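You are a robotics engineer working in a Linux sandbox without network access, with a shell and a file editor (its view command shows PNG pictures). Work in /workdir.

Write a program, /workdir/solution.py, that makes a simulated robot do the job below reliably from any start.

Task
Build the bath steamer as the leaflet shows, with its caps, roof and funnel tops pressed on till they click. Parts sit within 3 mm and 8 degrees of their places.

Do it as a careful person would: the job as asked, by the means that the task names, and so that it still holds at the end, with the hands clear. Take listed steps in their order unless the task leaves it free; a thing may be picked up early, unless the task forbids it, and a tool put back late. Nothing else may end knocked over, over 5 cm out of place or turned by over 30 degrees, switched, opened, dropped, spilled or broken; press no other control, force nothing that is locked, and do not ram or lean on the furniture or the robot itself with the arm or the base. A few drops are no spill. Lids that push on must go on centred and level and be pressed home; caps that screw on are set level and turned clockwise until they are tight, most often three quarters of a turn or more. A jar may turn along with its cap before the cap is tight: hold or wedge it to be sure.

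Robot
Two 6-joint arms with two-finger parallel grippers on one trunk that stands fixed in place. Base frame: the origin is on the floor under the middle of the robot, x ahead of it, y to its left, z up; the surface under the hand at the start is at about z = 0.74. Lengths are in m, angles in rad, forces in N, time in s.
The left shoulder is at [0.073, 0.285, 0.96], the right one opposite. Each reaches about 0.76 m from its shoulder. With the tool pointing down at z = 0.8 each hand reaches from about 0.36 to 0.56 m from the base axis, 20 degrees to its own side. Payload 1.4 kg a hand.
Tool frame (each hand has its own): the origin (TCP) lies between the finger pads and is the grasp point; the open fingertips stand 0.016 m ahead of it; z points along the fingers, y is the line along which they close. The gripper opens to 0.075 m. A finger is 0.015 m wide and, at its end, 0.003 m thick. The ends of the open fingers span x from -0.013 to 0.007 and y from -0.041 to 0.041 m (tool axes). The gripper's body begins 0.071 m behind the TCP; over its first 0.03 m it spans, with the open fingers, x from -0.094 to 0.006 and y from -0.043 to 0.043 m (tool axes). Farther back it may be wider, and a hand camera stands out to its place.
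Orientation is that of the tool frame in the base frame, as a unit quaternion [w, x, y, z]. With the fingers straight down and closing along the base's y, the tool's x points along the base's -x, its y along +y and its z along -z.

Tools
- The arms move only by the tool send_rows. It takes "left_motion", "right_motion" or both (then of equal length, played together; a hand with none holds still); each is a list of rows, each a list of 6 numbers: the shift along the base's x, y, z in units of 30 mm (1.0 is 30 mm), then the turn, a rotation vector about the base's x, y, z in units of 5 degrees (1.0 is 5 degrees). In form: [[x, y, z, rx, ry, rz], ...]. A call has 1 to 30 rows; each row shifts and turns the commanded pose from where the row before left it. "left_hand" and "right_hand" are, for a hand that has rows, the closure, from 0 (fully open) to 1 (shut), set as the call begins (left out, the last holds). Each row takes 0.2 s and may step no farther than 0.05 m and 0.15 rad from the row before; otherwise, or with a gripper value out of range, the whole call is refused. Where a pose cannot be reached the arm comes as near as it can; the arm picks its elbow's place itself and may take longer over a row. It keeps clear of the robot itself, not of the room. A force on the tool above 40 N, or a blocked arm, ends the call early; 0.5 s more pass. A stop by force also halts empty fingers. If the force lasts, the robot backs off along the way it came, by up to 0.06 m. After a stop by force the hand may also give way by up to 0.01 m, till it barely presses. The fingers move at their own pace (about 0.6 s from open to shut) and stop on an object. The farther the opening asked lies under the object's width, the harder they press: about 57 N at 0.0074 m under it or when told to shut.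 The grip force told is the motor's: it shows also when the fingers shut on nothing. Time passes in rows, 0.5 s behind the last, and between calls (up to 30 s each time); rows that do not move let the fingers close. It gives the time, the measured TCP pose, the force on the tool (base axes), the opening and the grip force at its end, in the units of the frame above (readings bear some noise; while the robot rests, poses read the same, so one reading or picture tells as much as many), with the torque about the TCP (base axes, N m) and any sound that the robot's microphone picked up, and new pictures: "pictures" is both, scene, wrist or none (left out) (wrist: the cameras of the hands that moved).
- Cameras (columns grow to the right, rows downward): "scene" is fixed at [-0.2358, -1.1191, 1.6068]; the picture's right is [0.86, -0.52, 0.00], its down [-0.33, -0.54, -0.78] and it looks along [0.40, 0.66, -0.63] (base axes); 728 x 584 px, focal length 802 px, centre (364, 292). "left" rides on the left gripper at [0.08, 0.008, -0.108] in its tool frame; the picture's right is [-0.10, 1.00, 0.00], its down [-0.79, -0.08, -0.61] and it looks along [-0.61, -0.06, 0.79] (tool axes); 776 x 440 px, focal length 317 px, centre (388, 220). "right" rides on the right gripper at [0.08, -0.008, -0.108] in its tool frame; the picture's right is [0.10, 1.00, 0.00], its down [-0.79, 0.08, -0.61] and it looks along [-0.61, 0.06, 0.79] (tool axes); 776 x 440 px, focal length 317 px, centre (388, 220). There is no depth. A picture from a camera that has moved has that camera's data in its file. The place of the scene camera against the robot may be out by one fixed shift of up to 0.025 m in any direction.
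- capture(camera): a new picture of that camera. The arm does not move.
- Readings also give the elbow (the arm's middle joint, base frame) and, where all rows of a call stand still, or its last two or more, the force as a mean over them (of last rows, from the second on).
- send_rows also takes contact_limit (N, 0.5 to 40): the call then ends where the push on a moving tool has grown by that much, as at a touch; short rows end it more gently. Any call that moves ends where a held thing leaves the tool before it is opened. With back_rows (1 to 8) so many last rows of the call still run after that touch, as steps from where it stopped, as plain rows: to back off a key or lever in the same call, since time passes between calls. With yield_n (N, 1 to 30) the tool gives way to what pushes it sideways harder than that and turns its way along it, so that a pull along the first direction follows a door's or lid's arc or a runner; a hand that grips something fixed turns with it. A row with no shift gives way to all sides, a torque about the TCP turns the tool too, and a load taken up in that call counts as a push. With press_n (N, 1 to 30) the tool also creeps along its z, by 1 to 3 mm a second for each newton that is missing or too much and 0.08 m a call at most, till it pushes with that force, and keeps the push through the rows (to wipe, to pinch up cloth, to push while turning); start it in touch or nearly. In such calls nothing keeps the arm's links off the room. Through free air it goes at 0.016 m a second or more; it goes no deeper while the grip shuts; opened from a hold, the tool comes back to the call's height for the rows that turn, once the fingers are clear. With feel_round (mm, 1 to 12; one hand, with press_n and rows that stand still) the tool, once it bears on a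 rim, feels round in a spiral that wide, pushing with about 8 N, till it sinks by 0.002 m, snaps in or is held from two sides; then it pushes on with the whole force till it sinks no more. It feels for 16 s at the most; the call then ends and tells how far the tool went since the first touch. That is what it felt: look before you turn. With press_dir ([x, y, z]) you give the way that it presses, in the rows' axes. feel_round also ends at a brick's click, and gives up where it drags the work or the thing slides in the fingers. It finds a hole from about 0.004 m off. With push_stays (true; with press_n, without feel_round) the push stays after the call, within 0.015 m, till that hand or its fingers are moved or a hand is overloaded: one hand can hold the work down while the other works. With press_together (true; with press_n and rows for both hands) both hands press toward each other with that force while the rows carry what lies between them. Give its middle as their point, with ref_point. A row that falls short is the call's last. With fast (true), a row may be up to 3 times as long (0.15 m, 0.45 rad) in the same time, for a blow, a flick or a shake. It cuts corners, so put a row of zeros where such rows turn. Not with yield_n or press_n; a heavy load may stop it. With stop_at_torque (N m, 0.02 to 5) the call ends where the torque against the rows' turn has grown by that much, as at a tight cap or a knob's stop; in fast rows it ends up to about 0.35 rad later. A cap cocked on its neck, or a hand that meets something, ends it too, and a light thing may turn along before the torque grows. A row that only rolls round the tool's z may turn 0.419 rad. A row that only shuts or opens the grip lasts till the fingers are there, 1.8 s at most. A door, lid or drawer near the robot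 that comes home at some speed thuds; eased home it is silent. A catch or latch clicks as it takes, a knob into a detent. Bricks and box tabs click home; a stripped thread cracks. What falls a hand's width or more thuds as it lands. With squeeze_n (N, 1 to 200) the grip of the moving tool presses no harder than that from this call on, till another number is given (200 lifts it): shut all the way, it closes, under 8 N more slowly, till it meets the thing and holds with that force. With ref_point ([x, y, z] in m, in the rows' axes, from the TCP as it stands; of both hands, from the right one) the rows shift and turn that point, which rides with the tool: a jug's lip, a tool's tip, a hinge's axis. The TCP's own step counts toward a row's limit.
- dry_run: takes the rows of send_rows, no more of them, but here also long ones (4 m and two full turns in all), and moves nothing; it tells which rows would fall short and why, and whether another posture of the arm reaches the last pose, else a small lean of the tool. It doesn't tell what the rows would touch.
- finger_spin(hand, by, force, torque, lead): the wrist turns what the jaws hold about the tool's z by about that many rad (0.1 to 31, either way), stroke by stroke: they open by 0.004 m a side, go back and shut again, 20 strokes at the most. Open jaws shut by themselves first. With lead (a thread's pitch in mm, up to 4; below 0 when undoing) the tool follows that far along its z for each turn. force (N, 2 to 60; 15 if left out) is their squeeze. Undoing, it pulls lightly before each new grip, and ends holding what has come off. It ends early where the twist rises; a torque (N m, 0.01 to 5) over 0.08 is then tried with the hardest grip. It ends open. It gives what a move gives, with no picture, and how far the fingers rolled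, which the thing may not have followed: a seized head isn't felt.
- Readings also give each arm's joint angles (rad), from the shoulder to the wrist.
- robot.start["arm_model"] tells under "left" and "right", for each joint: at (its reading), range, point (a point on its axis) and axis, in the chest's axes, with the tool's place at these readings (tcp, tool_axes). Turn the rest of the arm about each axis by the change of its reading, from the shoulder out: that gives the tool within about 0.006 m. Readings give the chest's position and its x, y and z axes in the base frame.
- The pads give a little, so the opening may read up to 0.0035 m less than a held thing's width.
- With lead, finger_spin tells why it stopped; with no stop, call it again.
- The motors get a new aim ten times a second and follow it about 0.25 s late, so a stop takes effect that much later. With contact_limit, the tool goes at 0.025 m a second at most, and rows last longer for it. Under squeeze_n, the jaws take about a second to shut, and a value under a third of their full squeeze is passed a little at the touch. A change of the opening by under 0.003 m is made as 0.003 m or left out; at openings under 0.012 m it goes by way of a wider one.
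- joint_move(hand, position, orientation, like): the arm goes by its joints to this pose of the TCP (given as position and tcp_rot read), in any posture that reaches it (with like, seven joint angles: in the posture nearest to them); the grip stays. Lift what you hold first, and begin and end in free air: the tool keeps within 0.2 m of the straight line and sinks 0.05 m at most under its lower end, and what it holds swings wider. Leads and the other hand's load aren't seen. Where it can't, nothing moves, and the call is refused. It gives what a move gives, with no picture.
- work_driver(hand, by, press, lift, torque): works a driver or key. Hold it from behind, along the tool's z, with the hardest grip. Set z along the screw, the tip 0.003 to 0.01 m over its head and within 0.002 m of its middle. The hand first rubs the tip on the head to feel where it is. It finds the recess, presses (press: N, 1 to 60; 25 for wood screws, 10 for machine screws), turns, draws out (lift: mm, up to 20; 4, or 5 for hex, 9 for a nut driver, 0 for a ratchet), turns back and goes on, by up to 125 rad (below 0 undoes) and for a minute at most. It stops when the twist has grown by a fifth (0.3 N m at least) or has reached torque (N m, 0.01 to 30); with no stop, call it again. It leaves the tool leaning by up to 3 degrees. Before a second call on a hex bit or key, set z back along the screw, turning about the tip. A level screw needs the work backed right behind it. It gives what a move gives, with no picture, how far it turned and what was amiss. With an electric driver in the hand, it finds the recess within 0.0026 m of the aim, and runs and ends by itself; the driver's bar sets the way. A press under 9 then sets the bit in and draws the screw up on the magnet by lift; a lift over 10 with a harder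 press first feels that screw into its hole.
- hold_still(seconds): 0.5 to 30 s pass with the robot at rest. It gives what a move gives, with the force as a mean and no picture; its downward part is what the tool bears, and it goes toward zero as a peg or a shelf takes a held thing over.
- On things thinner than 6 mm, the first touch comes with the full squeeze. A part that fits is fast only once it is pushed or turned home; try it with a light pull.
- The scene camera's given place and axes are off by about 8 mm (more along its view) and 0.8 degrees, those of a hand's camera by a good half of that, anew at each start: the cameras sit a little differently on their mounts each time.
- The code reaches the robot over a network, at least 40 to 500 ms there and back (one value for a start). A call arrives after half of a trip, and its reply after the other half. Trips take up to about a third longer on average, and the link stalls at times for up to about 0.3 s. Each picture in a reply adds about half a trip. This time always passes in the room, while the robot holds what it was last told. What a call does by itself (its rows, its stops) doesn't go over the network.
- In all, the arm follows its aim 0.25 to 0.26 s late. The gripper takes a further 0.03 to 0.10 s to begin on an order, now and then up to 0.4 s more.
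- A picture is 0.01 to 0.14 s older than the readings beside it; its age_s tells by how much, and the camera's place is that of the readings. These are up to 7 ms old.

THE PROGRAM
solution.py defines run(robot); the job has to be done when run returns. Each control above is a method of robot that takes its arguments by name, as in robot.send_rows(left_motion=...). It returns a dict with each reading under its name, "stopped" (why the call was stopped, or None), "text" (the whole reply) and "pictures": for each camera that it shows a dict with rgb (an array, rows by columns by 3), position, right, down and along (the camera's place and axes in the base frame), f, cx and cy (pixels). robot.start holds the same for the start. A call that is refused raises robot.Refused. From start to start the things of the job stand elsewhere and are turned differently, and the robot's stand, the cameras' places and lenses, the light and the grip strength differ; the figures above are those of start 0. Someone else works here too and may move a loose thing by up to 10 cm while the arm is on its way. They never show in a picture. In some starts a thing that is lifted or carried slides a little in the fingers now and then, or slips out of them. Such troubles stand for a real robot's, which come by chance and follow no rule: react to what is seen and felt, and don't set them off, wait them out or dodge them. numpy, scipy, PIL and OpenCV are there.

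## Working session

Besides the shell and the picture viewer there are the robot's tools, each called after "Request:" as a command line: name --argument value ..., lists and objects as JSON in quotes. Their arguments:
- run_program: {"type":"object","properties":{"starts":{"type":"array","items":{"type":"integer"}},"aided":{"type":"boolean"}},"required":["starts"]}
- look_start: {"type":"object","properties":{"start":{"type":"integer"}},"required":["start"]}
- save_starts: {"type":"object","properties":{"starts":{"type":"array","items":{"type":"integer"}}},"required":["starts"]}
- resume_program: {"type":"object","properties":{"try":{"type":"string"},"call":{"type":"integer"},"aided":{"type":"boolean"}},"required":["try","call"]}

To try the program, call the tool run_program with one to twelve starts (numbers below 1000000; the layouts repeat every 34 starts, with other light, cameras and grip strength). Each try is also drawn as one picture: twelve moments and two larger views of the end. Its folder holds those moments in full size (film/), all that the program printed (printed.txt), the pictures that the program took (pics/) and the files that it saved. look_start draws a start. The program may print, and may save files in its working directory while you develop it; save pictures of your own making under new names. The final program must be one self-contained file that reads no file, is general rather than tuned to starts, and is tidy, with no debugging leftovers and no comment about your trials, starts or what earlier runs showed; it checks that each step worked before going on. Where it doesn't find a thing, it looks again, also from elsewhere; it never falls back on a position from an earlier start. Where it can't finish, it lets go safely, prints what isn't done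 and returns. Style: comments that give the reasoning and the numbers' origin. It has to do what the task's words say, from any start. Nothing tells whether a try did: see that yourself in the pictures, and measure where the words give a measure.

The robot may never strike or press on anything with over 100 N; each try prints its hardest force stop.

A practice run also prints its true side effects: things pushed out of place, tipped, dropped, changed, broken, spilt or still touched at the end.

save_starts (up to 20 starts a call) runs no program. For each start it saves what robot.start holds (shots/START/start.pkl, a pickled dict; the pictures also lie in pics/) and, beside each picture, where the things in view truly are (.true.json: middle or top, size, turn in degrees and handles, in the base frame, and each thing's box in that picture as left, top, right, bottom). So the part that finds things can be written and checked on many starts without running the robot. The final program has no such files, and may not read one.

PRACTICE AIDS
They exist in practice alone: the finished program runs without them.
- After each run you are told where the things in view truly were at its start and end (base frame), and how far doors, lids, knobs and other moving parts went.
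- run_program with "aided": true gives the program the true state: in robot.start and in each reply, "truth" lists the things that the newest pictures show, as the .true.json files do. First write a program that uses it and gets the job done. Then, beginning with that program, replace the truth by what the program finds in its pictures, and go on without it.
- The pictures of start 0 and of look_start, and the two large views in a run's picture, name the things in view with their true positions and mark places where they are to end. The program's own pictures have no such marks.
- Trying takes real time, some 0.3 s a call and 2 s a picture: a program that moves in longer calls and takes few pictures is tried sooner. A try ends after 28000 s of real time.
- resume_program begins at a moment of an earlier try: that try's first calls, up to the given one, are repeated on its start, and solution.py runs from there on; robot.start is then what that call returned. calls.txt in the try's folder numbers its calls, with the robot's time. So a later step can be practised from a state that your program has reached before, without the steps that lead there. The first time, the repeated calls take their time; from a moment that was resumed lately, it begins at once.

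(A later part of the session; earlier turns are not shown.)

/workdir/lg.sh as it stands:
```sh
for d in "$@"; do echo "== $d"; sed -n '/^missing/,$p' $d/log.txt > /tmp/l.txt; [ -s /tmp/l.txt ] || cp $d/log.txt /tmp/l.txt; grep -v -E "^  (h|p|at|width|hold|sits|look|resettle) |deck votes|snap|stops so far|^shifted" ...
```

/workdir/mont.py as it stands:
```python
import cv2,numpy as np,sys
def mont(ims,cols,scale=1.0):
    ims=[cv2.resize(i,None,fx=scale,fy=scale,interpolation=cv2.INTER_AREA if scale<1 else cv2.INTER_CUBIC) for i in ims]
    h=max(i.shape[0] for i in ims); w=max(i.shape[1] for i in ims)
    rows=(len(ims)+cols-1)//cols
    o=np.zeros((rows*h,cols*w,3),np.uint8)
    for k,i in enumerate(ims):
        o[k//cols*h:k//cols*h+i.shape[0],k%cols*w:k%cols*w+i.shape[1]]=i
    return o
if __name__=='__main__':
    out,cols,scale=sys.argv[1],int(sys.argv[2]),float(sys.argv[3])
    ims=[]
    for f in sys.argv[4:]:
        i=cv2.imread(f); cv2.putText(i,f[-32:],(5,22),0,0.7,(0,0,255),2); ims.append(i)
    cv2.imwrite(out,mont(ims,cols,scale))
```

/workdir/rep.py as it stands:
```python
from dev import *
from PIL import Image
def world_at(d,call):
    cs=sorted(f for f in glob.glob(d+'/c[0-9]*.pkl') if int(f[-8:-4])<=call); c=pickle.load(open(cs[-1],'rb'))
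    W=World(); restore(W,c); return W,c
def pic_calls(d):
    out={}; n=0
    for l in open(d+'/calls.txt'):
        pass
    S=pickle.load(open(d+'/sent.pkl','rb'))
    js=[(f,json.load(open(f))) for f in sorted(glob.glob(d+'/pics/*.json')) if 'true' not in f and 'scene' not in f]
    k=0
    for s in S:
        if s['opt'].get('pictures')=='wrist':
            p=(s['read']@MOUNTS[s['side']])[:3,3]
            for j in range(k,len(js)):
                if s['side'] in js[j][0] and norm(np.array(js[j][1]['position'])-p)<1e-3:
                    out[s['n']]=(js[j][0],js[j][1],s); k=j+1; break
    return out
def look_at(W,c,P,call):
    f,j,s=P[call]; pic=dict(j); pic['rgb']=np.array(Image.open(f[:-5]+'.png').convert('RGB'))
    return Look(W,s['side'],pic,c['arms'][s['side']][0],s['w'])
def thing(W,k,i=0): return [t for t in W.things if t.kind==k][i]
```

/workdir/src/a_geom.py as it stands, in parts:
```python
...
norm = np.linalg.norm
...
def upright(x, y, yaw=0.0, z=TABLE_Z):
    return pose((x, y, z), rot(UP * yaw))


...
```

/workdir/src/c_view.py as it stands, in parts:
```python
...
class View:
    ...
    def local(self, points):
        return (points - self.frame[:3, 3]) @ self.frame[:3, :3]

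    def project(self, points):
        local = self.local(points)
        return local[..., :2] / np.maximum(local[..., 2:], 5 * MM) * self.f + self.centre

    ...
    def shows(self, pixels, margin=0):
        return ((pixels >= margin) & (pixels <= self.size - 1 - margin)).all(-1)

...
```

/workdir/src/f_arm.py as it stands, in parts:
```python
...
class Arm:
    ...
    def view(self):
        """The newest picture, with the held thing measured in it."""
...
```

```bash
cd /workdir && cat src/f_arm.py src/y_dev.py; cat build.py dev.py resume.py; ls runs/024_start24/*.jpg | head -30 | tr '\n' ' '
```

```text
# ---------------------------------------------------------------- moving

class Trouble(Exception):
    """A step didn't go as meant; the job looks again and has another go."""


class Arm:
    """One arm. Poses named 'tool' are true ones; 'read' and 'command' are as the motors have them."""

    def __init__(self, robot, world, side):
        self.robot, self.world, self.side = robot, world, side
        self.mount = MOUNTS[side]
        self.held = self.hold = None       # the thing in the fingers, and its pose in the tool's frame
        self.width = 0.0                   # the opening with which it was taken
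        self.trim = np.zeros(6)            # added to the aim to make up for friction and give
        self.clicks = 0
        self.note(robot.start)
        self.aim = self.command = self.read

    def note(self, reply):
        self.reply = reply
        turn = Rotation.from_quat(np.roll(reply[self.side + "_tcp_rot"], -1))
        self.read = pose(reply[self.side + "_position"], turn.as_matrix())
        self.opening = reply[self.side + "_grip_width"]
        self.force = np.array(reply[self.side + "_force"])
        self.picture = (reply.get("pictures") or {}).get(self.side)

    @property
    def tool(self):
        return self.world.tool(self.side, self.read)[0]

    @property
    def load(self):
        return [(self.held.solids, self.hold)] if self.held else []

    def send(self, commands, opening=None, **options):
        """Play commanded poses, one a row."""
        if opening is not None:
            options[self.side + "_hand"] = float(np.clip(1 - opening / OPEN, 0, 1))
        rows = np.array([gap(b, a) for a, b in zip([self.command] + commands, commands)])
        options[self.side + "_motion"] = (rows / np.repeat((30 * MM, 5 * DEG), 3)).tolist()
        self.note(self.robot.send_rows(**options))
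        self.clicks += any(sound in str(self.reply.get("heard")) for sound in ("snap", "click"))
        # After a stop or a row that fell short, the robot's next row starts from where it got to.
        stopped, short = self.reply["stopped"], "out of reach" in self.reply["text"]
        self.command = self.read if stopped or short else commands[-1]
        self.trim *= not (stopped or short)
        self.aim = nudged(self.command, -self.trim)
        sent(self, commands, options)  #DEV
        if self.held and self.opening < 0.6 * self.width:
            self.held.last, dropped, self.held = self.tool @ self.hold, self.held, None
            raise Trouble(f"the {dropped} slipped out of the fingers")
        if stopped or norm(gap(self.command, commands[-1])[:3]) > 0.02:
            raise Trouble(f"the {self.side} arm stopped: {stopped or 'out of reach'}")

    def play(self, way, pace=0.04, pictures="none", **options):
        """Follow a list of readings in rows of at most pace (m) and 0.13 rad."""
        # A picture is older than the readings beside it, so the arm first comes to rest.
        way = [nudged(read, self.trim) for read in way + way[-1:] * 2 * (pictures != "none")]
        while way:
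            commands = [self.command]
            while way and len(commands) <= 30:
                step = gap(way[0], commands[-1])
                count = 1 + int(max(norm(step[:3]) / pace, norm(step[3:]) / 0.13))
                commands.append(way.pop(0) if count == 1 else nudged(commands[-1], step / count))
            self.send(commands[1:], pictures="none" if way else pictures, **options)

    def move(self, tool, pace=0.02, **options):
        """Go straight to a pose."""
        self.play([self.world.reading(self.side, tool)], pace, **options)

    def steer(self, tool, level=0.6, height=0.0, turn=0.0, pace=0.01):
        """Move, and trim the next command by the given shares of the miss. What counts,
        and is returned, is by how much the held thing or else the fingertips miss."""
        self.move(tool, pace)
        point = pose(self.hold[:3, 3] if self.held else HEEL)
        miss, most = gap(self.tool @ point, tool @ point), np.repeat((20 * MM, 9 * DEG), 3)
        self.trim = (self.trim - miss * (level, level, height, turn, turn, turn)).clip(-most, most)
        return miss[:3]

    def settle(self, tool, within, way=UP):
        """Come down on a pose in three steps, trimming the aim. A joint that reverses sticks and then
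        jumps, so a miss is not steered out on the spot: the hand goes up and comes down once more."""
        for slack in (1, 1.5, 2, 3.5):
            for height in (6, 3, 0):
                miss = self.steer(shifted(tool, way * height * MM), 0.6, 0.5)
            if norm(miss[:2]) < within * slack and abs(miss[2]) < 1.3 * MM * slack:
                return
            log("  resettle", miss * 1e3, self.force)  #DEV
            if abs(self.trim[:3]).max() > 14 * MM:
                break
            self.move(shifted(tool, way * 11 * MM), 0.01)
        raise Trouble(f"the {self.side} hand doesn't get to its aim")

    def fingers(self, opening, **options):
        self.send([self.command] * 2, opening, **options)

    def raised(self, tool, height):
        """The pose that much higher, leaned outward as far as the wrist then needs."""
        axis = np.cross(tool[:3, 3] - shoulder(self.side), UP)
        tools = np.array([nudged(tool, np.r_[UP * height, axis / norm(axis) * lean * DEG])
                          for lean in (*range(0, 46, 2), *range(-2, -20, -2))])
        return tools[np.minimum(self.world.leeway(self.side, tools), min(height, 0.05)).argmax()]

    def route(self, goal, opening):
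        """Poses that lead to the goal: straight up as far as needed, across by the joints, and straight down."""
        world, side, room, start = self.world, self.side, Room(self.world), self.tool

        def climb(tool, level):
            height = max(level - tool[2, 3], 0)
            return [tool] + [self.raised(tool, h) for h in np.linspace(0, height, 1 + int(np.ceil(height / 0.025)))[1:]]

        def across(a, b):
            ends = world.joints(side, np.array([a, b]))
            count = 3 + int(max(norm(gap(b, a)[:3]) / 0.03, np.ptp(ends, axis=0).max() / 0.11))
            return [world.tool(side, chain(side, joints)[0])[0] for joints in np.linspace(*ends, count)[1:-1]]

        def risk(way):
            """By how much a way lacks 2 cm of clearance; right over its ends less will do."""
            aside = [min(norm(gap(tool, end) * (1, 1, 0, 0.1, 0.1, 0.1)) for end in (start, goal)) for tool in way]
            clear = np.array([room.clearance(side, tool, opening, self.load) for tool in way])
            return (np.minimum(0.02, 0.5 * np.array(aside)) - clear).clip(0).sum() + 0.1 * (clear < 0).sum()

        ways = []
        levels = np.arange(max(start[2, 3], goal[2, 3]) - 0.06, 1.02, 0.03)
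        for drawn_in, level in itertools.product((False, True), [min(start[2, 3], goal[2, 3]) + 0.02, *levels]):
            up, down = climb(start, level), climb(goal, level)
            stops = [up[-1], down[-1]]
            if drawn_in:       # round the leaflet, and away from the wall while the hand turns
                joints = world.joints(side, np.array(stops))
                joints[:, 0], joints[:, 1:5] = np.minimum(joints[:, 0].mean(), 0.5), (0.15, 1.6, 1.25, np.pi / 2)
                joints[:, 0] = joints[:, 0].clip(0.35 if side == "left" else -1)
                stops[1:1] = [chain(side, q)[0] for q in joints]
            middle = [tool for a, b in itertools.pairwise(stops) for tool in across(a, b)]
            # Each corner is given twice, as the lagging arm would cut it.
            ways.append((risk(middle), up[1:] + up[1:][-1:] + middle + down[1:][-1:] + down[::-1]))
            if ways[-1][0] < 0.002:
                break
        worst, way = min(ways, key=lambda way: way[0])
        if worst > 0.02 or drawn_in: log("poor route", CALLS[0], float(worst), len(ways))  #DEV
        return way

    def travel(self, goal, opening=None, **options):
        if self.world.leeway(self.side, goal) < -0.2:
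            raise Trouble(f"the {self.side} arm doesn't reach that far")
        way = self.route(goal, max(self.opening, opening or 0))
        self.trim[:] = 0
        self.play([self.world.reading(self.side, tool) for tool in way], 0.045, opening=opening, **options)
        # Friction leaves the arm up to 3 mm and 0.6 degrees off. More means that
        # something is in the way or, without a push, that the robot has cut a command short.
        miss, slack = gap(self.read, self.command), np.repeat((3 * MM, 0.6 * DEG), 3)
        if norm(miss / slack) > 3: log("  ! off", CALLS[0], miss * K6, self.force)  #DEV
        if norm(miss[:3]) > 8 * MM and norm(self.force) > 10:
            raise Trouble(f"the {self.side} hand has met something")
        self.aim = self.command = nudged(self.command, miss - miss.clip(-slack, slack))

    def rise(self, height, aside=0.0, **options):
        """Go up from where the hand is, which also ends any push downward."""
        start = self.world.tool(self.side, self.aim)[0]
        start[2, 3] = self.tool[2, 3]
        start = shifted(start, aside)
        self.move(self.raised(start, height) if self.world.leeway(self.side, shifted(start, UP * height)) < -0.03
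                  else shifted(start, UP * height), 0.012, **options)

    def view(self):
        """The newest picture, with the held thing measured in it."""
        picture = self.picture or self.robot.capture(camera=self.side)["pictures"][self.side]
        self.picture = None
        look = Look(self.world, self.side, picture, self.mount, self.opening)
        if self.held:
            self.measure_hold(look)
        return look

    def measure_hold(self, look):
        """The pads fix a thing across the fingers, but along them it can slide and swivel."""
        part = look.tool @ self.hold      # nor do they set how a round body is turned about its axis
        axis = part[:3, 1 if self.held.kind == "wheel" else 2] * (5 * DEG if self.held.kind in ("wheel", "mast") else 0)
        spin = np.r_[np.cross(axis, apply(look.tool, HEEL) - part[:3, 3]), axis]
        body, fits = [(self.held.solids, inv(pose(HEEL)) @ self.hold)], []
        for slack, span, reaches in ((1, 0, (5, 3, 2)), (4, 24, (10, 6, 4, 3, 2))):
            prior = belief((1.5 * slack, 0.5, 0.7 * slack), (0.5, 0.7 * slack ** 2, 0.5), look.tool[:3, :3])
            prior = inv(inv(prior) + np.outer(spin, spin))
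            fits.append(look.view.fit(body, look.tool @ pose(HEEL), look.others(), prior, span, reaches))
            if fits[-1].share > 0.7:
                break
        fit = fits[-1] if fits[-1].share > fits[0].share + 0.12 else fits[0]
        note(look, self.held, fit, 1)  #DEV
        log("  hold", fit.share, gap(inv(look.tool) @ fit.frame, pose(HEEL)) * K6)  #DEV
        if fit.share > FOUND:
            self.hold = inv(look.tool) @ fit.frame @ body[0][1]
            look.seen.add(self.held)
        look.load = self.load

    def find_mount(self, shots):
        """The camera sits some mm off its given place; the fingers' outline tells by how much."""
        frame, prior, span = np.eye(4), belief(4, 0.3), 30
        for picture, opening in shots:
            view = Look(self.world, self.side, picture, self.mount, opening).view
            view.frame = MOUNTS[self.side]
            fit = view.fit(hand_bodies(self.side, opening), frame, [], prior, span, (14, 10, 6, 4, 3, 2)[0 if span else 3:])
            frame, prior, span = fit.frame, prior + fit.info, 0
        self.mount = inv(frame) @ MOUNTS[self.side]

import pickle, time
K6=np.r_[[1e3]*3,[57.3]*3]
np.set_printoptions(precision=1,suppress=True,linewidth=200)
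CALLS=[0]; SENT=[]; LOGS=[]; NPIC=[0]; QUIET=[False]
def log(*a):
    s=' '.join(('%.2f'%x if isinstance(x,float) else str(x)) for x in a)
    if QUIET[0]:
        with open('log.txt','a') as f: f.write(s+'\n')
    else: print(s)
def note(look,thing,fit,x):
    if hasattr(look.view,'last'): look.__dict__.setdefault('notes',[]).append((thing.kind,fit,x,look.view.last))
def sent(arm,batch,options):
    r=arm.reply
    SENT.append(dict(side=arm.side,cmd=batch[-1],read=arm.read,F=arm.force,T=r[arm.side+'_torque'],w=arm.opening,text=r['text'],n=CALLS[0],opt={k:v for k,v in options.items() if 'motion' not in k}))
    extra={k:v for k,v in r.items() if not k.startswith(('left','right','chest')) and k not in('text','pictures','clock','truth','stops so far') and not k.startswith('stopped') and v}
    if 'out of reach' in r['text']: log('  !',CALLS[0],[l for l in r['text'].split('\n') if 'out of reach' in l][0][55:250])
    if extra: log('  !',CALLS[0],extra)
def drawlook(look,s=2):
    im=cv2.resize(look.view.rgb[:,:,::-1].clip(0,255).astype('u1'),None,fx=s,fy=s,interpolation=cv2.INTER_CUBIC)
    for kind,fit,x,last in getattr(look,'notes',[]):
        if x<0 and fit.share<.4: continue
        for a,b,su,m in zip(*last[:4]):
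            cv2.circle(im,tuple(((a+.5)*s).astype(int).tolist()),1,(0,255,0) if su>.2 and abs(m)<1 else (0,0,255) if su>.2 else (255,0,255),-1)
    im=im[::-1,::-1].copy()
    for kind,fit,x,last in getattr(look,'notes',[]):
        if x>0 or fit.share>.4: cv2.putText(im,'%s %.2f'%(kind,fit.share),tuple(((look.view.size-last[0].max(0))*s).astype(int).tolist()),0,.5,(255,255,255),1)
    return im
def shown(look):
    cv2.imwrite('l%04d.jpg'%CALLS[0],drawlook(look))
    bad=['%s:%.2f'%(a,f.share) for a,f,x,_ in getattr(look,'notes',[]) if x>0 and f.share<.55]
    if bad: log('  look',CALLS[0],*bad)
class Counted:
    def __init__(s,r): s.r=r; s.start=r.start; s.Refused=r.Refused
    def __getattr__(s,k):
        def f(**a):
            out=getattr(s.r,k)(**a); CALLS[0]+=1; return out
        return f
def tilts_of(p): return [round(np.arctan2(-T[2,0],-T[2,2])/DEG) for T in (p.pick,p.place)] if p.cost<np.inf else ''
def state(job):
    w=job.world
    return dict(errors=w.errors,spread=w.spread,bare=w.bare,looked=w.looked,failed=w.failed,things=[(t.frame,None if t.seat is None else [s is t.seat for s in STEPS].index(True),t.last,t.berth,t.votes) for t in w.things],
      arms={s:(a.mount,a.command,a.trim,a.hold,a.width,a.held and w.things.index(a.held)) for s,a in job.arms.items()},busy=job.arm.side,calls=CALLS[0])
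def checkpoint(job):
    pickle.dump(state(job),open('c%04d.pkl'%CALLS[0],'wb'))
    if CALLS[0]>LIMIT[0]: raise SystemExit
def restore(w,c,job=None):
    w.errors,w.spread,w.bare,w.looked,w.failed=c['errors'],c['spread'],c['bare'],c['looked'],c['failed']
    for t,(f,s,l,b,v) in zip(w.things,c['things']): t.frame,t.seat,t.last,t.berth,t.votes=f,None if s is None else STEPS[s],l,b,v
    if job:
        for s,a in job.arms.items():
            a.mount,a.command,a.trim,a.hold,a.width,h=c['arms'][s]; a.picture=None; a.held=h and w.things[h]
        job.arm=job.arms[c['busy']]; CALLS[0]=c['calls']
RESUME=None
LIMIT=[1200]
_run=run
def run(robot):
    QUIET[0]=True; t=time.time()
    if RESUME:
        import base64,zlib
        Job.survey=lambda job:restore(job.world,pickle.loads(zlib.decompress(base64.b64decode(RESUME))),job)
    try: _run(Counted(robot))
    except SystemExit: print('limit')
    finally:
        pickle.dump(SENT,open('sent.pkl','wb')); log('real',time.time()-t,'cpu',time.process_time(),'calls',CALLS[0])
import glob,sys,re
# usage: build.py [final | extra.py]
arg=sys.argv[1] if len(sys.argv)>1 else None
s=''.join(open(f).read() for f in sorted(glob.glob('/workdir/src/[a-x]_*.py')))
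if arg=='final': s=''.join(l for l in s.splitlines(True) if '#DEV' not in l)
else:
    s+=open('/workdir/src/y_dev.py').read()
    if arg: s+=open(arg).read()
compile(s,'solution.py','exec')
open('/workdir/solution.py','w').write(s); print(len(s.splitlines()),'lines')
import glob,pickle,time,json,sys,os
for f in sorted(glob.glob('/workdir/src/[a-y]_*.py')): exec(compile(open(f).read(),f,'exec'))
from mont import mont
np.set_printoptions(precision=3,suppress=True,linewidth=200)
K6=np.r_[[1e3]*3,[57.3]*3]
NAMES={'steamer hull':'hull','paddle wheel':'wheel','saloon':'saloon','upper deck':'deck','wheelhouse':'wheelhouse','lifebuoy':'lifebuoy','red funnel ring':'red ring','blue funnel ring':'blue ring','white funnel ring':'white ring','toy captain':'captain','toy sailor':'sailor','mast':'mast','bearing cap':'cap','wheelhouse roof':'roof','funnel top':'funnel top'}
def truepose(t):
    n=NAMES[t['name']]; T=upright(*t['centre'][:2],t['yaw']*DEG)@rests(n)[0]
    if n=='mast': T=T@pose((.010,0,0))
    if n=='deck': T=T@pose((-.0021,0,0))
    return n,T
import sys,zlib,base64,os,pickle,numpy as np
os.system('python3 /workdir/build.py '+' '.join(sys.argv[2:]))
s=open('/workdir/solution.py').read()
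open('/workdir/solution.py','w').write(s.replace('RESUME=None','RESUME=%r'%base64.b64encode(zlib.compress(open(sys.argv[1],'rb').read()))))
runs/024_start24/l0021.jpg runs/024_start24/l0022.jpg runs/024_start24/l0029.jpg runs/024_start24/l0030.jpg runs/024_start24/l0041.jpg runs/024_start24/l0042.jpg runs/024_start24/l0043.jpg runs/024_start24/l0050.jpg runs/024_start24/l0051.jpg runs/024_start24/l0067.jpg runs/024_start24/l0068.jpg runs/024_start24/l0069.jpg runs/024_start24/l0076.jpg runs/024_start24/l0077.jpg runs/024_start24/l0090.jpg runs/024_start24/l0091.jpg runs/024_start24/l0092.jpg runs/024_start24/l0093.jpg runs/024_start24/l0094.jpg runs/024_start24/l0095.jpg runs/024_start24/l0096.jpg runs/024_start24/l0097.jpg runs/024_start24/l0099.jpg runs/024_start24/l0100.jpg runs/024_start24/l0101.jpg runs/024_start24/l0102.jpg runs/024_start24/l0103.jpg runs/024_start24/l0104.jpg runs/024_start24/l0105.jpg runs/024_start24/l0106.jpg 
```

View /workdir/runs/024_start24/pics/000_scene.png

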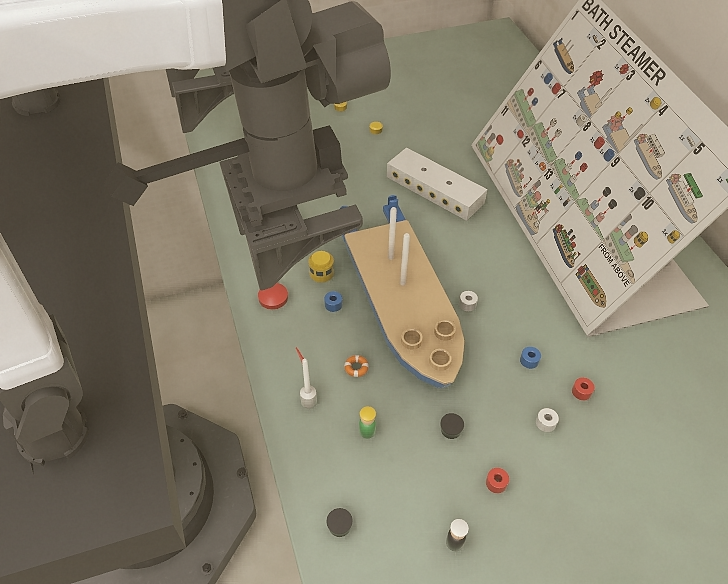

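```bash
cd /workdir && cat > t24.py <<'E'
from rep import *
d='runs/024_start24'
P=pic_calls(d)
W,c=world_at(d,90)
print(sorted(P)[:60])
T=upright(0.6438,0.0249)
out=[]
for n in sorted(P):
    if n>130: break
    lk=look_at(W,c,P,n)
    px=lk.view.project(T[:3,3])
    if lk.view.shows(px,10): print(n,P[n][2]['side'],px,norm(lk.view.local(T[:3,3])), P[n][0]); out.append((norm(lk.view.local(T[:3,3])),P[n][0][:-5]+'.png'))
out.sort()
os.system('python3 mont.py /tmp/m.png 2 1 '+' '.join(o[1] for o in out[:12:2]))
E
python3 t24.py
```

```text
[1, 2, 3, 4, 5, 6, 7, 8, 9, 10, 11, 12, 14, 15, 16, 17, 18, 19, 20, 21, 22, 29, 30, 41, 42, 43, 50, 51, 67, 68, 69, 76, 77, 90, 91, 92, 93, 94, 95, 96, 97, 99, 100, 101, 102, 103, 104, 105, 106, 107, 108, 110, 111, 112, 113, 114, 115, 116, 118, 119]
2 left [260.127 340.631] 0.6787798795911011 runs/024_start24/pics/002_left.json
3 right [711.394 299.732] 0.7775927891620098 runs/024_start24/pics/004_right.json
8 right [511.726 120.482] 0.43816527014851736 runs/024_start24/pics/011_right.json
9 right [359.585 285.562] 0.5523885905068394 runs/024_start24/pics/013_right.json
10 right [253.708 256.727] 0.543342645871963 runs/024_start24/pics/014_right.json
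11 right [444.015 356.29 ] 0.7269492036541851 runs/024_start24/pics/016_right.json
12 right [557.876 363.936] 0.8061160931550093 runs/024_start24/pics/017_right.json
14 left [408.981 337.427] 0.6280450681072448 runs/024_start24/pics/021_left.json
15 left [547.316 275.82 ] 0.5363927299923787 runs/024_start24/pics/022_left.json
16 left [209.906 297.468] 0.5988776432495418 runs/024_start24/pics/024_left.json
18 left [239.743 207.032] 0.4906746630926992 runs/024_start24/pics/027_left.json
19 left [339.526 242.486] 0.5071325534497142 runs/024_start24/pics/028_left.json
20 left [298.174 125.701] 0.4107476614907458 runs/024_start24/pics/030_left.json
21 left [154.039 269.858] 0.47599750013936504 runs/024_start24/pics/031_left.json
22 left [126.919 307.03 ] 0.45144859324059844 runs/024_start24/pics/033_left.json
30 left [675.45   12.434] 0.22611031371954374 runs/024_start24/pics/043_left.json
50 left [448.476 126.649] 0.29660257566839054 runs/024_start24/pics/067_left.json
51 left [455.129 167.23 ] 0.2686858235384449 runs/024_start24/pics/068_left.json
67 left [454.807 165.767] 0.26747911533403707 runs/024_start24/pics/086_left.json
68 left [496.114 281.352] 0.432878893778492 runs/024_start24/pics/087_left.json
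69 left [506.099 320.722] 0.4155046493917632 runs/024_start24/pics/089_left.json
76 left [438.218 215.201] 0.35825449823367106 runs/024_start24/pics/096_left.json
77 left [441.632 252.545] 0.3314678744336347 runs/024_start24/pics/098_left.json
90 left [442.199 249.122] 0.3315814055724524 runs/024_start24/pics/112_left.json
91 left [552.333 257.735] 0.5368695738744813 runs/024_start24/pics/113_left.json
92 left [225.544 292.984] 0.6015233517064927 runs/024_start24/pics/114_left.json
93 left [296.968 119.208] 0.41053541718261816 runs/024_start24/pics/116_left.json
95 left [412.322 331.734] 0.629800423810962 runs/024_start24/pics/118_left.json
96 left [241.248 206.915] 0.4913881370442343 runs/024_start24/pics/120_left.json
97 left [338.064 239.079] 0.5056850752425904 runs/024_start24/pics/121_left.json
99 right [363.014 286.131] 0.5549418867084444 runs/024_start24/pics/124_right.json
100 right [249.645 267.056] 0.5445634200415261 runs/024_start24/pics/125_right.json
101 right [508.009 124.66 ] 0.44079318182448307 runs/024_start24/pics/126_right.json
102 right [445.604 354.578] 0.720012526488972 runs/024_start24/pics/128_right.json
105 right [708.824 289.872] 0.766794250158141 runs/024_start24/pics/131_right.json
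107 right [559.674 354.687] 0.7950584179204329 runs/024_start24/pics/134_right.json
110 left [635.331 256.78 ] 0.5302663927262004 runs/024_start24/pics/138_left.json
111 left [263.723 335.07 ] 0.5964656632788586 runs/024_start24/pics/139_left.json
112 left [372.468 142.914] 0.3701081523066828 runs/024_start24/pics/140_left.json
114 left [300.585 234.621] 0.44529822487139387 runs/024_start24/pics/143_left.json
115 left [397.055 249.085] 0.45200550982169924 runs/024_start24/pics/144_left.json
116 left [469.384 341.283] 0.5937780124354541 runs/024_start24/pics/145_left.json
118 right [410.644 324.948] 0.5485803651667445 runs/024_start24/pics/148_right.json
119 right [290.592 315.145] 0.545714956432432 runs/024_start24/pics/149_right.json
120 right [599.341 140.763] 0.43545703402597413 runs/024_start24/pics/150_right.json
121 right [496.821 374.679] 0.7341957081510363 runs/024_start24/pics/151_right.json
126 right [618.097 368.688] 0.8079949979806332 runs/024_start24/pics/158_right.json
130 right [363.193 287.42 ] 0.5514552480808325 runs/024_start24/pics/162_right.json
```

View /tmp/m.png

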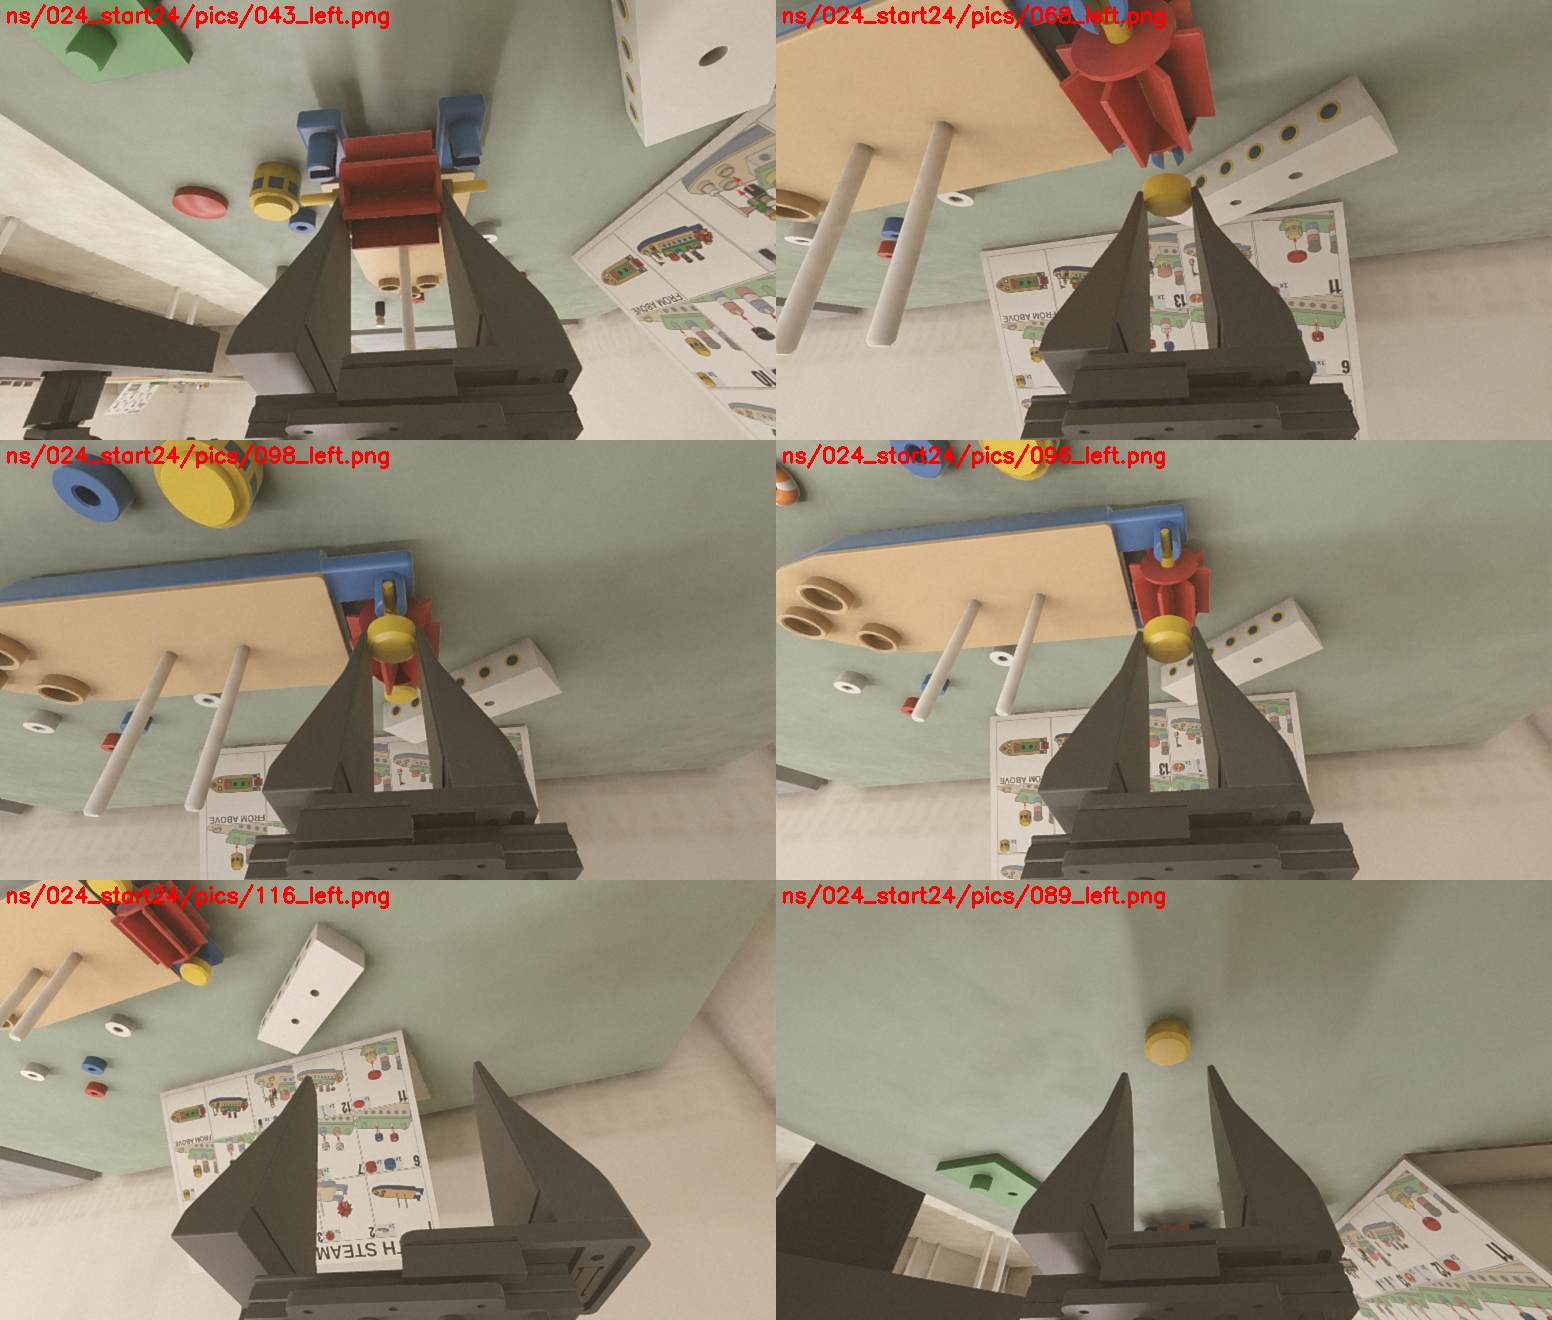

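```bash
cd /workdir && for s in 14 18 19 20 21 22 25 27 28 30 31; do N=60 ./lg.sh runs/024_start$s | grep -v -E "^inspect (sailor|captain|lifebuoy)|True call" | awk '/^inspect mast/{m=$0; next} {print} END{print m}'; done
```

```text
== runs/024_start14
missing []
  JAM 106
TROUBLE 107 the hull isn't where it was
  JAM 138
TROUBLE 139 the hull isn't where it was
TURNED 356.00
TURNED 24.00
TURNED 340.00
real 1790.10 cpu 144.04 calls 553
inspect mast [-0.7  1.2  0.   0.1 -0.2  0.9] 0
== runs/024_start18
missing []
TURNED 36.00
TURNED 344.00
TROUBLE 378 the mast isn't where it was
TURNED 12.00
real 1559.92 cpu 134.87 calls 488
inspect mast [ 0.1  0.6 -0.2  0.3  0.1  1.2] 0
== runs/024_start19
missing []
saloon None inf False call 92 
CLEAR None inf
FETCH 4.94
  press [ 3.9 -1.4 -5.  -1.5 -3.6 -0.2] [ 3.5 -1.5  4.3]
  slid [-13.4   4.8 -21.5   0.    0.5  -0.3] [ 2.3 -1.4 -1.4]
lost saloon
found saloon 0.87 [662.1  28.4 740. ] 1.00
saloon None inf False call 108 
CLEAR None inf
FETCH 4.95
lost saloon
TROUBLE 111 the saloon isn't where it was
found saloon 0.94 [705.1 121.  740. ] 1.00
saloon None inf False call 114 
CLEAR None inf
FETCH 4.47
  press [ 4.  -0.6 -5.4 -0.6 -3.8  0. ] [ 2.3 -0.2  5.1]
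  slid [ -2.3  -2.3 -12.2  -1.3  -2.2  -0.1] [ 3.6 -0.7  4.2]
lost saloon
glimpse saloon 0.85 [702.7 120.5 740. ] 1.00
found saloon 0.94 [707.9 105.1 740. ] 1.00
saloon None inf False call 133 
CLEAR None inf
FETCH 4.49
  press [ 5.5 -1.8 -5.5 -0.8 -3.6 -0.4] [ 3.6 -1.1  3.2]
  slid [-10.7   2.5 -21.5   0.3   0.6  -0.5] [ 1.8 -0.7 -0.9]
lost saloon
found saloon 0.86 [701.1 120.4 740. ] 1.00
saloon None inf False call 149 
CLEAR None inf
FETCH 4.17
  press [ 4.1 -1.6 -5.3 -1.1 -3.7 -0. ] [ 1.7 -0.6  4.5]
  slid [-13.2   1.4 -21.9   0.3   0.9  -0.5] [ 1.5 -0.2 -0.2]
lost saloon
found saloon 0.85 [685.2 135.4 740. ] 1.00
saloon None inf False call 165 
CLEAR None inf
FETCH 4.06
  press [ 4.6 -1.  -5.6 -0.8 -3.2  0.3] [-0.5 -1.8  9.2]
  slid [ 4.6 -7.  -5.5 -2.4 -4.1 -0.6] [ 1.5 -1.5  4.8]
deck left 3.85 False call 203 [8, 8]
lost wheelhouse
found wheelhouse 0.86 [465.6 174.6 740. ] 1.00
TURNED 356.00
real 1822.63 cpu 166.94 calls 592
inspect mast [ 0.5  0.8 -0.1  0.4  0.3  1.6] 0
== runs/024_start20
missing []
poor route 121 0.00 10
TURNED 36.00
real 1599.98 cpu 129.60 calls 520
inspect mast [ 0.  -0.1 -0.1  0.2  0.1  0.3] 0
== runs/024_start21
missing []
  JAM 97
  ! 135 {'heard': 'thud'}
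TROUBLE 135 the cap slipped out of the fingers
found cap 0.84 [510.1 136.7 740. ] 1.00
saloon None inf False call 162 
CLEAR None inf
FETCH 3.25
  press [ 5.6 -0.  -5.5 -0.4 -4.   0.1] [ 3.  -0.2  5. ]
  slid [ 0.6 -0.6 -7.4 -0.  -3.9 -0. ] [ 3.8 -1.2  3.3]
lost saloon
found saloon 0.88 [559.2 340.8 740. ] 1.00
saloon left 4.62 False call 178 [8, 8]
poor route 201 1.12 10
poor route 203 1.10 18
poor route 210 1.11 10
deck None inf False call 224 
CLEAR None inf
FETCH 3.07
  press [ 5.4 -2.4 -6.5 -2.  -4.3 -0. ] [ 1.1 -0.7  6.5]
  slid [ 7.5 -2.2 -7.1 -1.9 -5.9 -0.5] [ 1.2 -1.6  6.3]
deck left 8.18 False call 241 [28, 28]
roof left 1.98 False call 514 [8, 8]
real 2005.60 cpu 157.59 calls 668
inspect mast [ 0.1  0.7 -0.2  0.1 -0.2 -0.3] 0
== runs/024_start22
missing [mast]
lost blue ring
TROUBLE 238 the blue ring isn't where it was
found blue ring 0.96 [ 315.6 -474.3  740. ] 1.00
TURNED 240.00
TURNED 148.00
glimpse mast 0.77 [ 578.9 -307.4  740. ] 1.00
TURNED 236.00
TURNED 148.00
glimpse mast 0.80 [ 580.5 -309.7  740. ] 1.00
TURNED 188.00
TURNED 88.00
TURNED 280.00
glimpse mast 0.79 [ 581.1 -310.7  740. ] 1.00
TURNED 272.00
TURNED 172.00
found mast 0.73 [ 578.8 -301.9  740. ] 1.00
lifebuoy right 4.26 False call 437 [8, 8]
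real 1774.27 cpu 165.59 calls 540
inspect mast [-0.1 -0.2 -0.4  0.6 -0.   1.8] 0
== runs/024_start25
missing []
wheel left 4.69 False call 20 [15, 15]
saloon left 4.11 False call 107 [22, 22]
deck left 2.07 False call 148 [8, 8]
TROUBLE 281 the right hand doesn't get to its aim
TURNED 32.00
  JAM 456
real 1832.18 cpu 152.27 calls 585
inspect mast [ 0.2  0.1 -0.3  0.2  0.2  4.2] 0
== runs/024_start27
missing []
saloon left 3.09 False call 92 [22, 22]
TURNED 16.00
  JAM 500
real 1908.79 cpu 140.75 calls 516
inspect mast [ 0.5 -0.3 -0.2  0.2 -0.   2.1] 0
== runs/024_start28
missing []
TURNED 4.00
TURNED 356.00
TURNED 356.00
TURNED 36.00
TURNED 336.00
real 1763.53 cpu 139.90 calls 499
inspect mast [-0.6  0.7 -0.2  0.3 -0.1 -0. ] 0
== runs/024_start30
missing []
TROUBLE 51 the cap slipped out of the fingers
found cap 0.92 [428.7 125.  740. ] 1.00
TROUBLE 257 the fingers missed the blue ring
lost blue ring
TROUBLE 261 the blue ring isn't where it was
found blue ring 0.93 [ 511.7 -597.2  740. ] 1.00
TURNED 8.00
TURNED 356.00
real 1565.89 cpu 133.52 calls 524
inspect mast [-0.2  0.9  0.1  0.1  0.1  0.2] 0
== runs/024_start31
missing []
lost hull
TROUBLE 105 the hull can't be made out from here
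glimpse hull 0.79 [445.1 -94.7 740. ] 1.00
glimpse hull 0.90 [449.6 -94.5 740. ] 1.00
glimpse hull 0.93 [447.9 -96.1 740. ] 1.00
found hull 0.92 [445.1 -99.3 740. ] 1.00
  JAM 148
  JAM 156
  JAM 164
deck left 3.55 False call 177 [8, 8]
poor route 198 0.00 10
sailor right 6.96 False call 518 [45, 45]
TURNED 12.00
real 1880.80 cpu 156.25 calls 590
inspect mast [0.3 0.  0.3 0.1 0.2 0.2] 0
```

```bash
cd /workdir && cat sn.py; python3 sn.py runs/024_start19 93-107 | cut -c1-200; python3 sn.py runs/024_start19 176-180 | cut -c1-200; ls runs/024_start19/l0{09,10,11,12,13,16,17,18}*.jpg | tr '\n' ' '
```

```text
from dev import *
np.set_printoptions(precision=1)
S=pickle.load(open(sys.argv[1]+'/sent.pkl','rb'))
for a in sys.argv[2:]:
  a,b=map(int,a.split('-'))
  for s in S:
    if a<=s['n']<=b:
        print(s['n'],s['side'][0],'at',s['read'][:3,3]*1e3,'off',gap(s['read'],s['cmd'])*K6,'F',s['F'],'w%.1f'%(s['w']*1e3),' '.join(l[:130] for l in s['text'].split('\n') if not l.startswith(('left_','left j','right_','right j','chest','stops so','pict','clock')))[:150])
93 l at [659.3  85.4 861.8] off [-0.7  2.8  0.4  0.   0.2  0.4] F [-3.6  1.   0.2] w39.5 
94 l at [660.2  83.8 813.2] off [-0.2  1.9  1.8  0.1  0.2  0.3] F [0.  0.1 1. ] w39.5 
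95 l at [659.6  84.2 807.4] off [-0.5  2.4  2.   0.1  0.3  0.4] F [-0.4 -0.1  1.2] w39.5 
96 l at [659.2  82.5 801.1] off [-1.2  2.2 -0.   0.1  0.5  0.2] F [-3.   2.1  0.4] w39.5 
97 l at [659.6  81.8 798.3] off [-1.5  2.1 -0.5  0.1  0.5  0.2] F [-3.   1.5  1.4] w39.5 
98 l at [660.   81.8 796.4] off [-1.5  2.2  0.1  0.1  0.5  0.2] F [-3.   0.7  0.7] w39.5 
99 l at [662.2  80.6 795.4] off [ 0.7  1.   2.1 -0.1 -0.2  0. ] F [-3.7  1.6  0.3] w39.5 
100 l at [662.7  80.9 793.3] off [ 2.3  0.8  3.  -0.2 -0.6 -0. ] F [ 1.3 -0.6  2. ] w39.5 
101 l at [664.6  80.  793.3] off [ 5.7 -0.5  6.  -0.6 -1.7 -0.1] F [ 1.7 -1.1  2.6] w39.5 
102 l at [664.2  80.1 792.7] off [ 7.8 -1.4  8.4 -1.  -2.5  0. ] F [ 3.6 -1.   3.7] w39.5 
103 l at [663.8  80.1 792.5] off [ 9.9 -2.3 11.2 -1.1 -3.   0. ] F [ 2.7 -0.9  3.8] w39.5 
104 l at [663.6  80.4 791.9] off [12.1 -2.9 13.6 -1.5 -3.6 -0.1] F [ 3.5 -1.5  4.3] w39.5 
105 l at [589.6 113.4 775.2] off [-2.4  2.2 -3.6  0.1  0.5 -0.3] F [ 2.3 -1.4 -1.4] w39.5 
106 l at [589.4 113.4 775. ] off [-2.6  2.2 -3.8 -0.   0.6 -0.5] F [ 2.1 -0.7 -0.8] w39.5 
107 l at [591.2 112.8 816.7] off [-0.8  1.1 -3.3 -0.2  0.  -0.4] F [ 0.7 -0.1 -1.8] w39.5 
176 l at [649.8  93.5 792. ] off [ 9.8 -1.2 11.9 -0.7 -2.6  0.3] F [ 1.5 -0.5  7.7] w39.5 
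177 l at [649.5  93.5 791.4] off [12.3 -1.7 14.3 -0.8 -3.2  0.4] F [-0.5 -1.8  9.2] w39.5 
178 l at [636.3 199.4 789.3] off [15.1 -8.6 14.6 -2.5 -4.1 -0.6] F [ 1.5 -1.5  4.8] w39.5 
179 l at [636.2 199.5 789.3] off [15.  -8.5 14.6 -2.5 -4.1 -0.6] F [ 2.1 -1.1  4. ] w39.5 
180 l at [620.9 207.3 830.3] off [-0.1 -1.1 -1.8 -0.2  0.1 -0.1] F [-0.8 -0.4 -1. ] w39.5 
runs/024_start19/l0092.jpg runs/024_start19/l0093.jpg runs/024_start19/l0094.jpg runs/024_start19/l0107.jpg runs/024_start19/l0108.jpg runs/024_start19/l0109.jpg runs/024_start19/l0110.jpg runs/024_start19/l0111.jpg runs/024_start19/l0112.jpg runs/024_start19/l0113.jpg runs/024_start19/l0114.jpg runs/024_start19/l0115.jpg runs/024_start19/l0116.jpg runs/024_start19/l0129.jpg runs/024_start19/l0130.jpg runs/024_start19/l0131.jpg runs/024_start19/l0132.jpg runs/024_start19/l0133.jpg runs/024_start19/l0134.jpg runs/024_start19/l0135.jpg runs/024_start19/l0164.jpg runs/024_start19/l0165.jpg runs/024_start19/l0166.jpg runs/024_start19/l0167.jpg runs/024_start19/l0180.jpg runs/024_start19/l0181.jpg runs/024_start19/l0182.jpg ls: cannot access 'runs/024_start19/l017*.jpg': No such file or directory
```

```bash
cd /workdir/runs/024_start19 && python3 ../../mont.py /tmp/m.png 2 0.5 l0094.jpg l0107.jpg l0116.jpg l0129.jpg l0167.jpg l0180.jpg
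```

```text
(no output)
```

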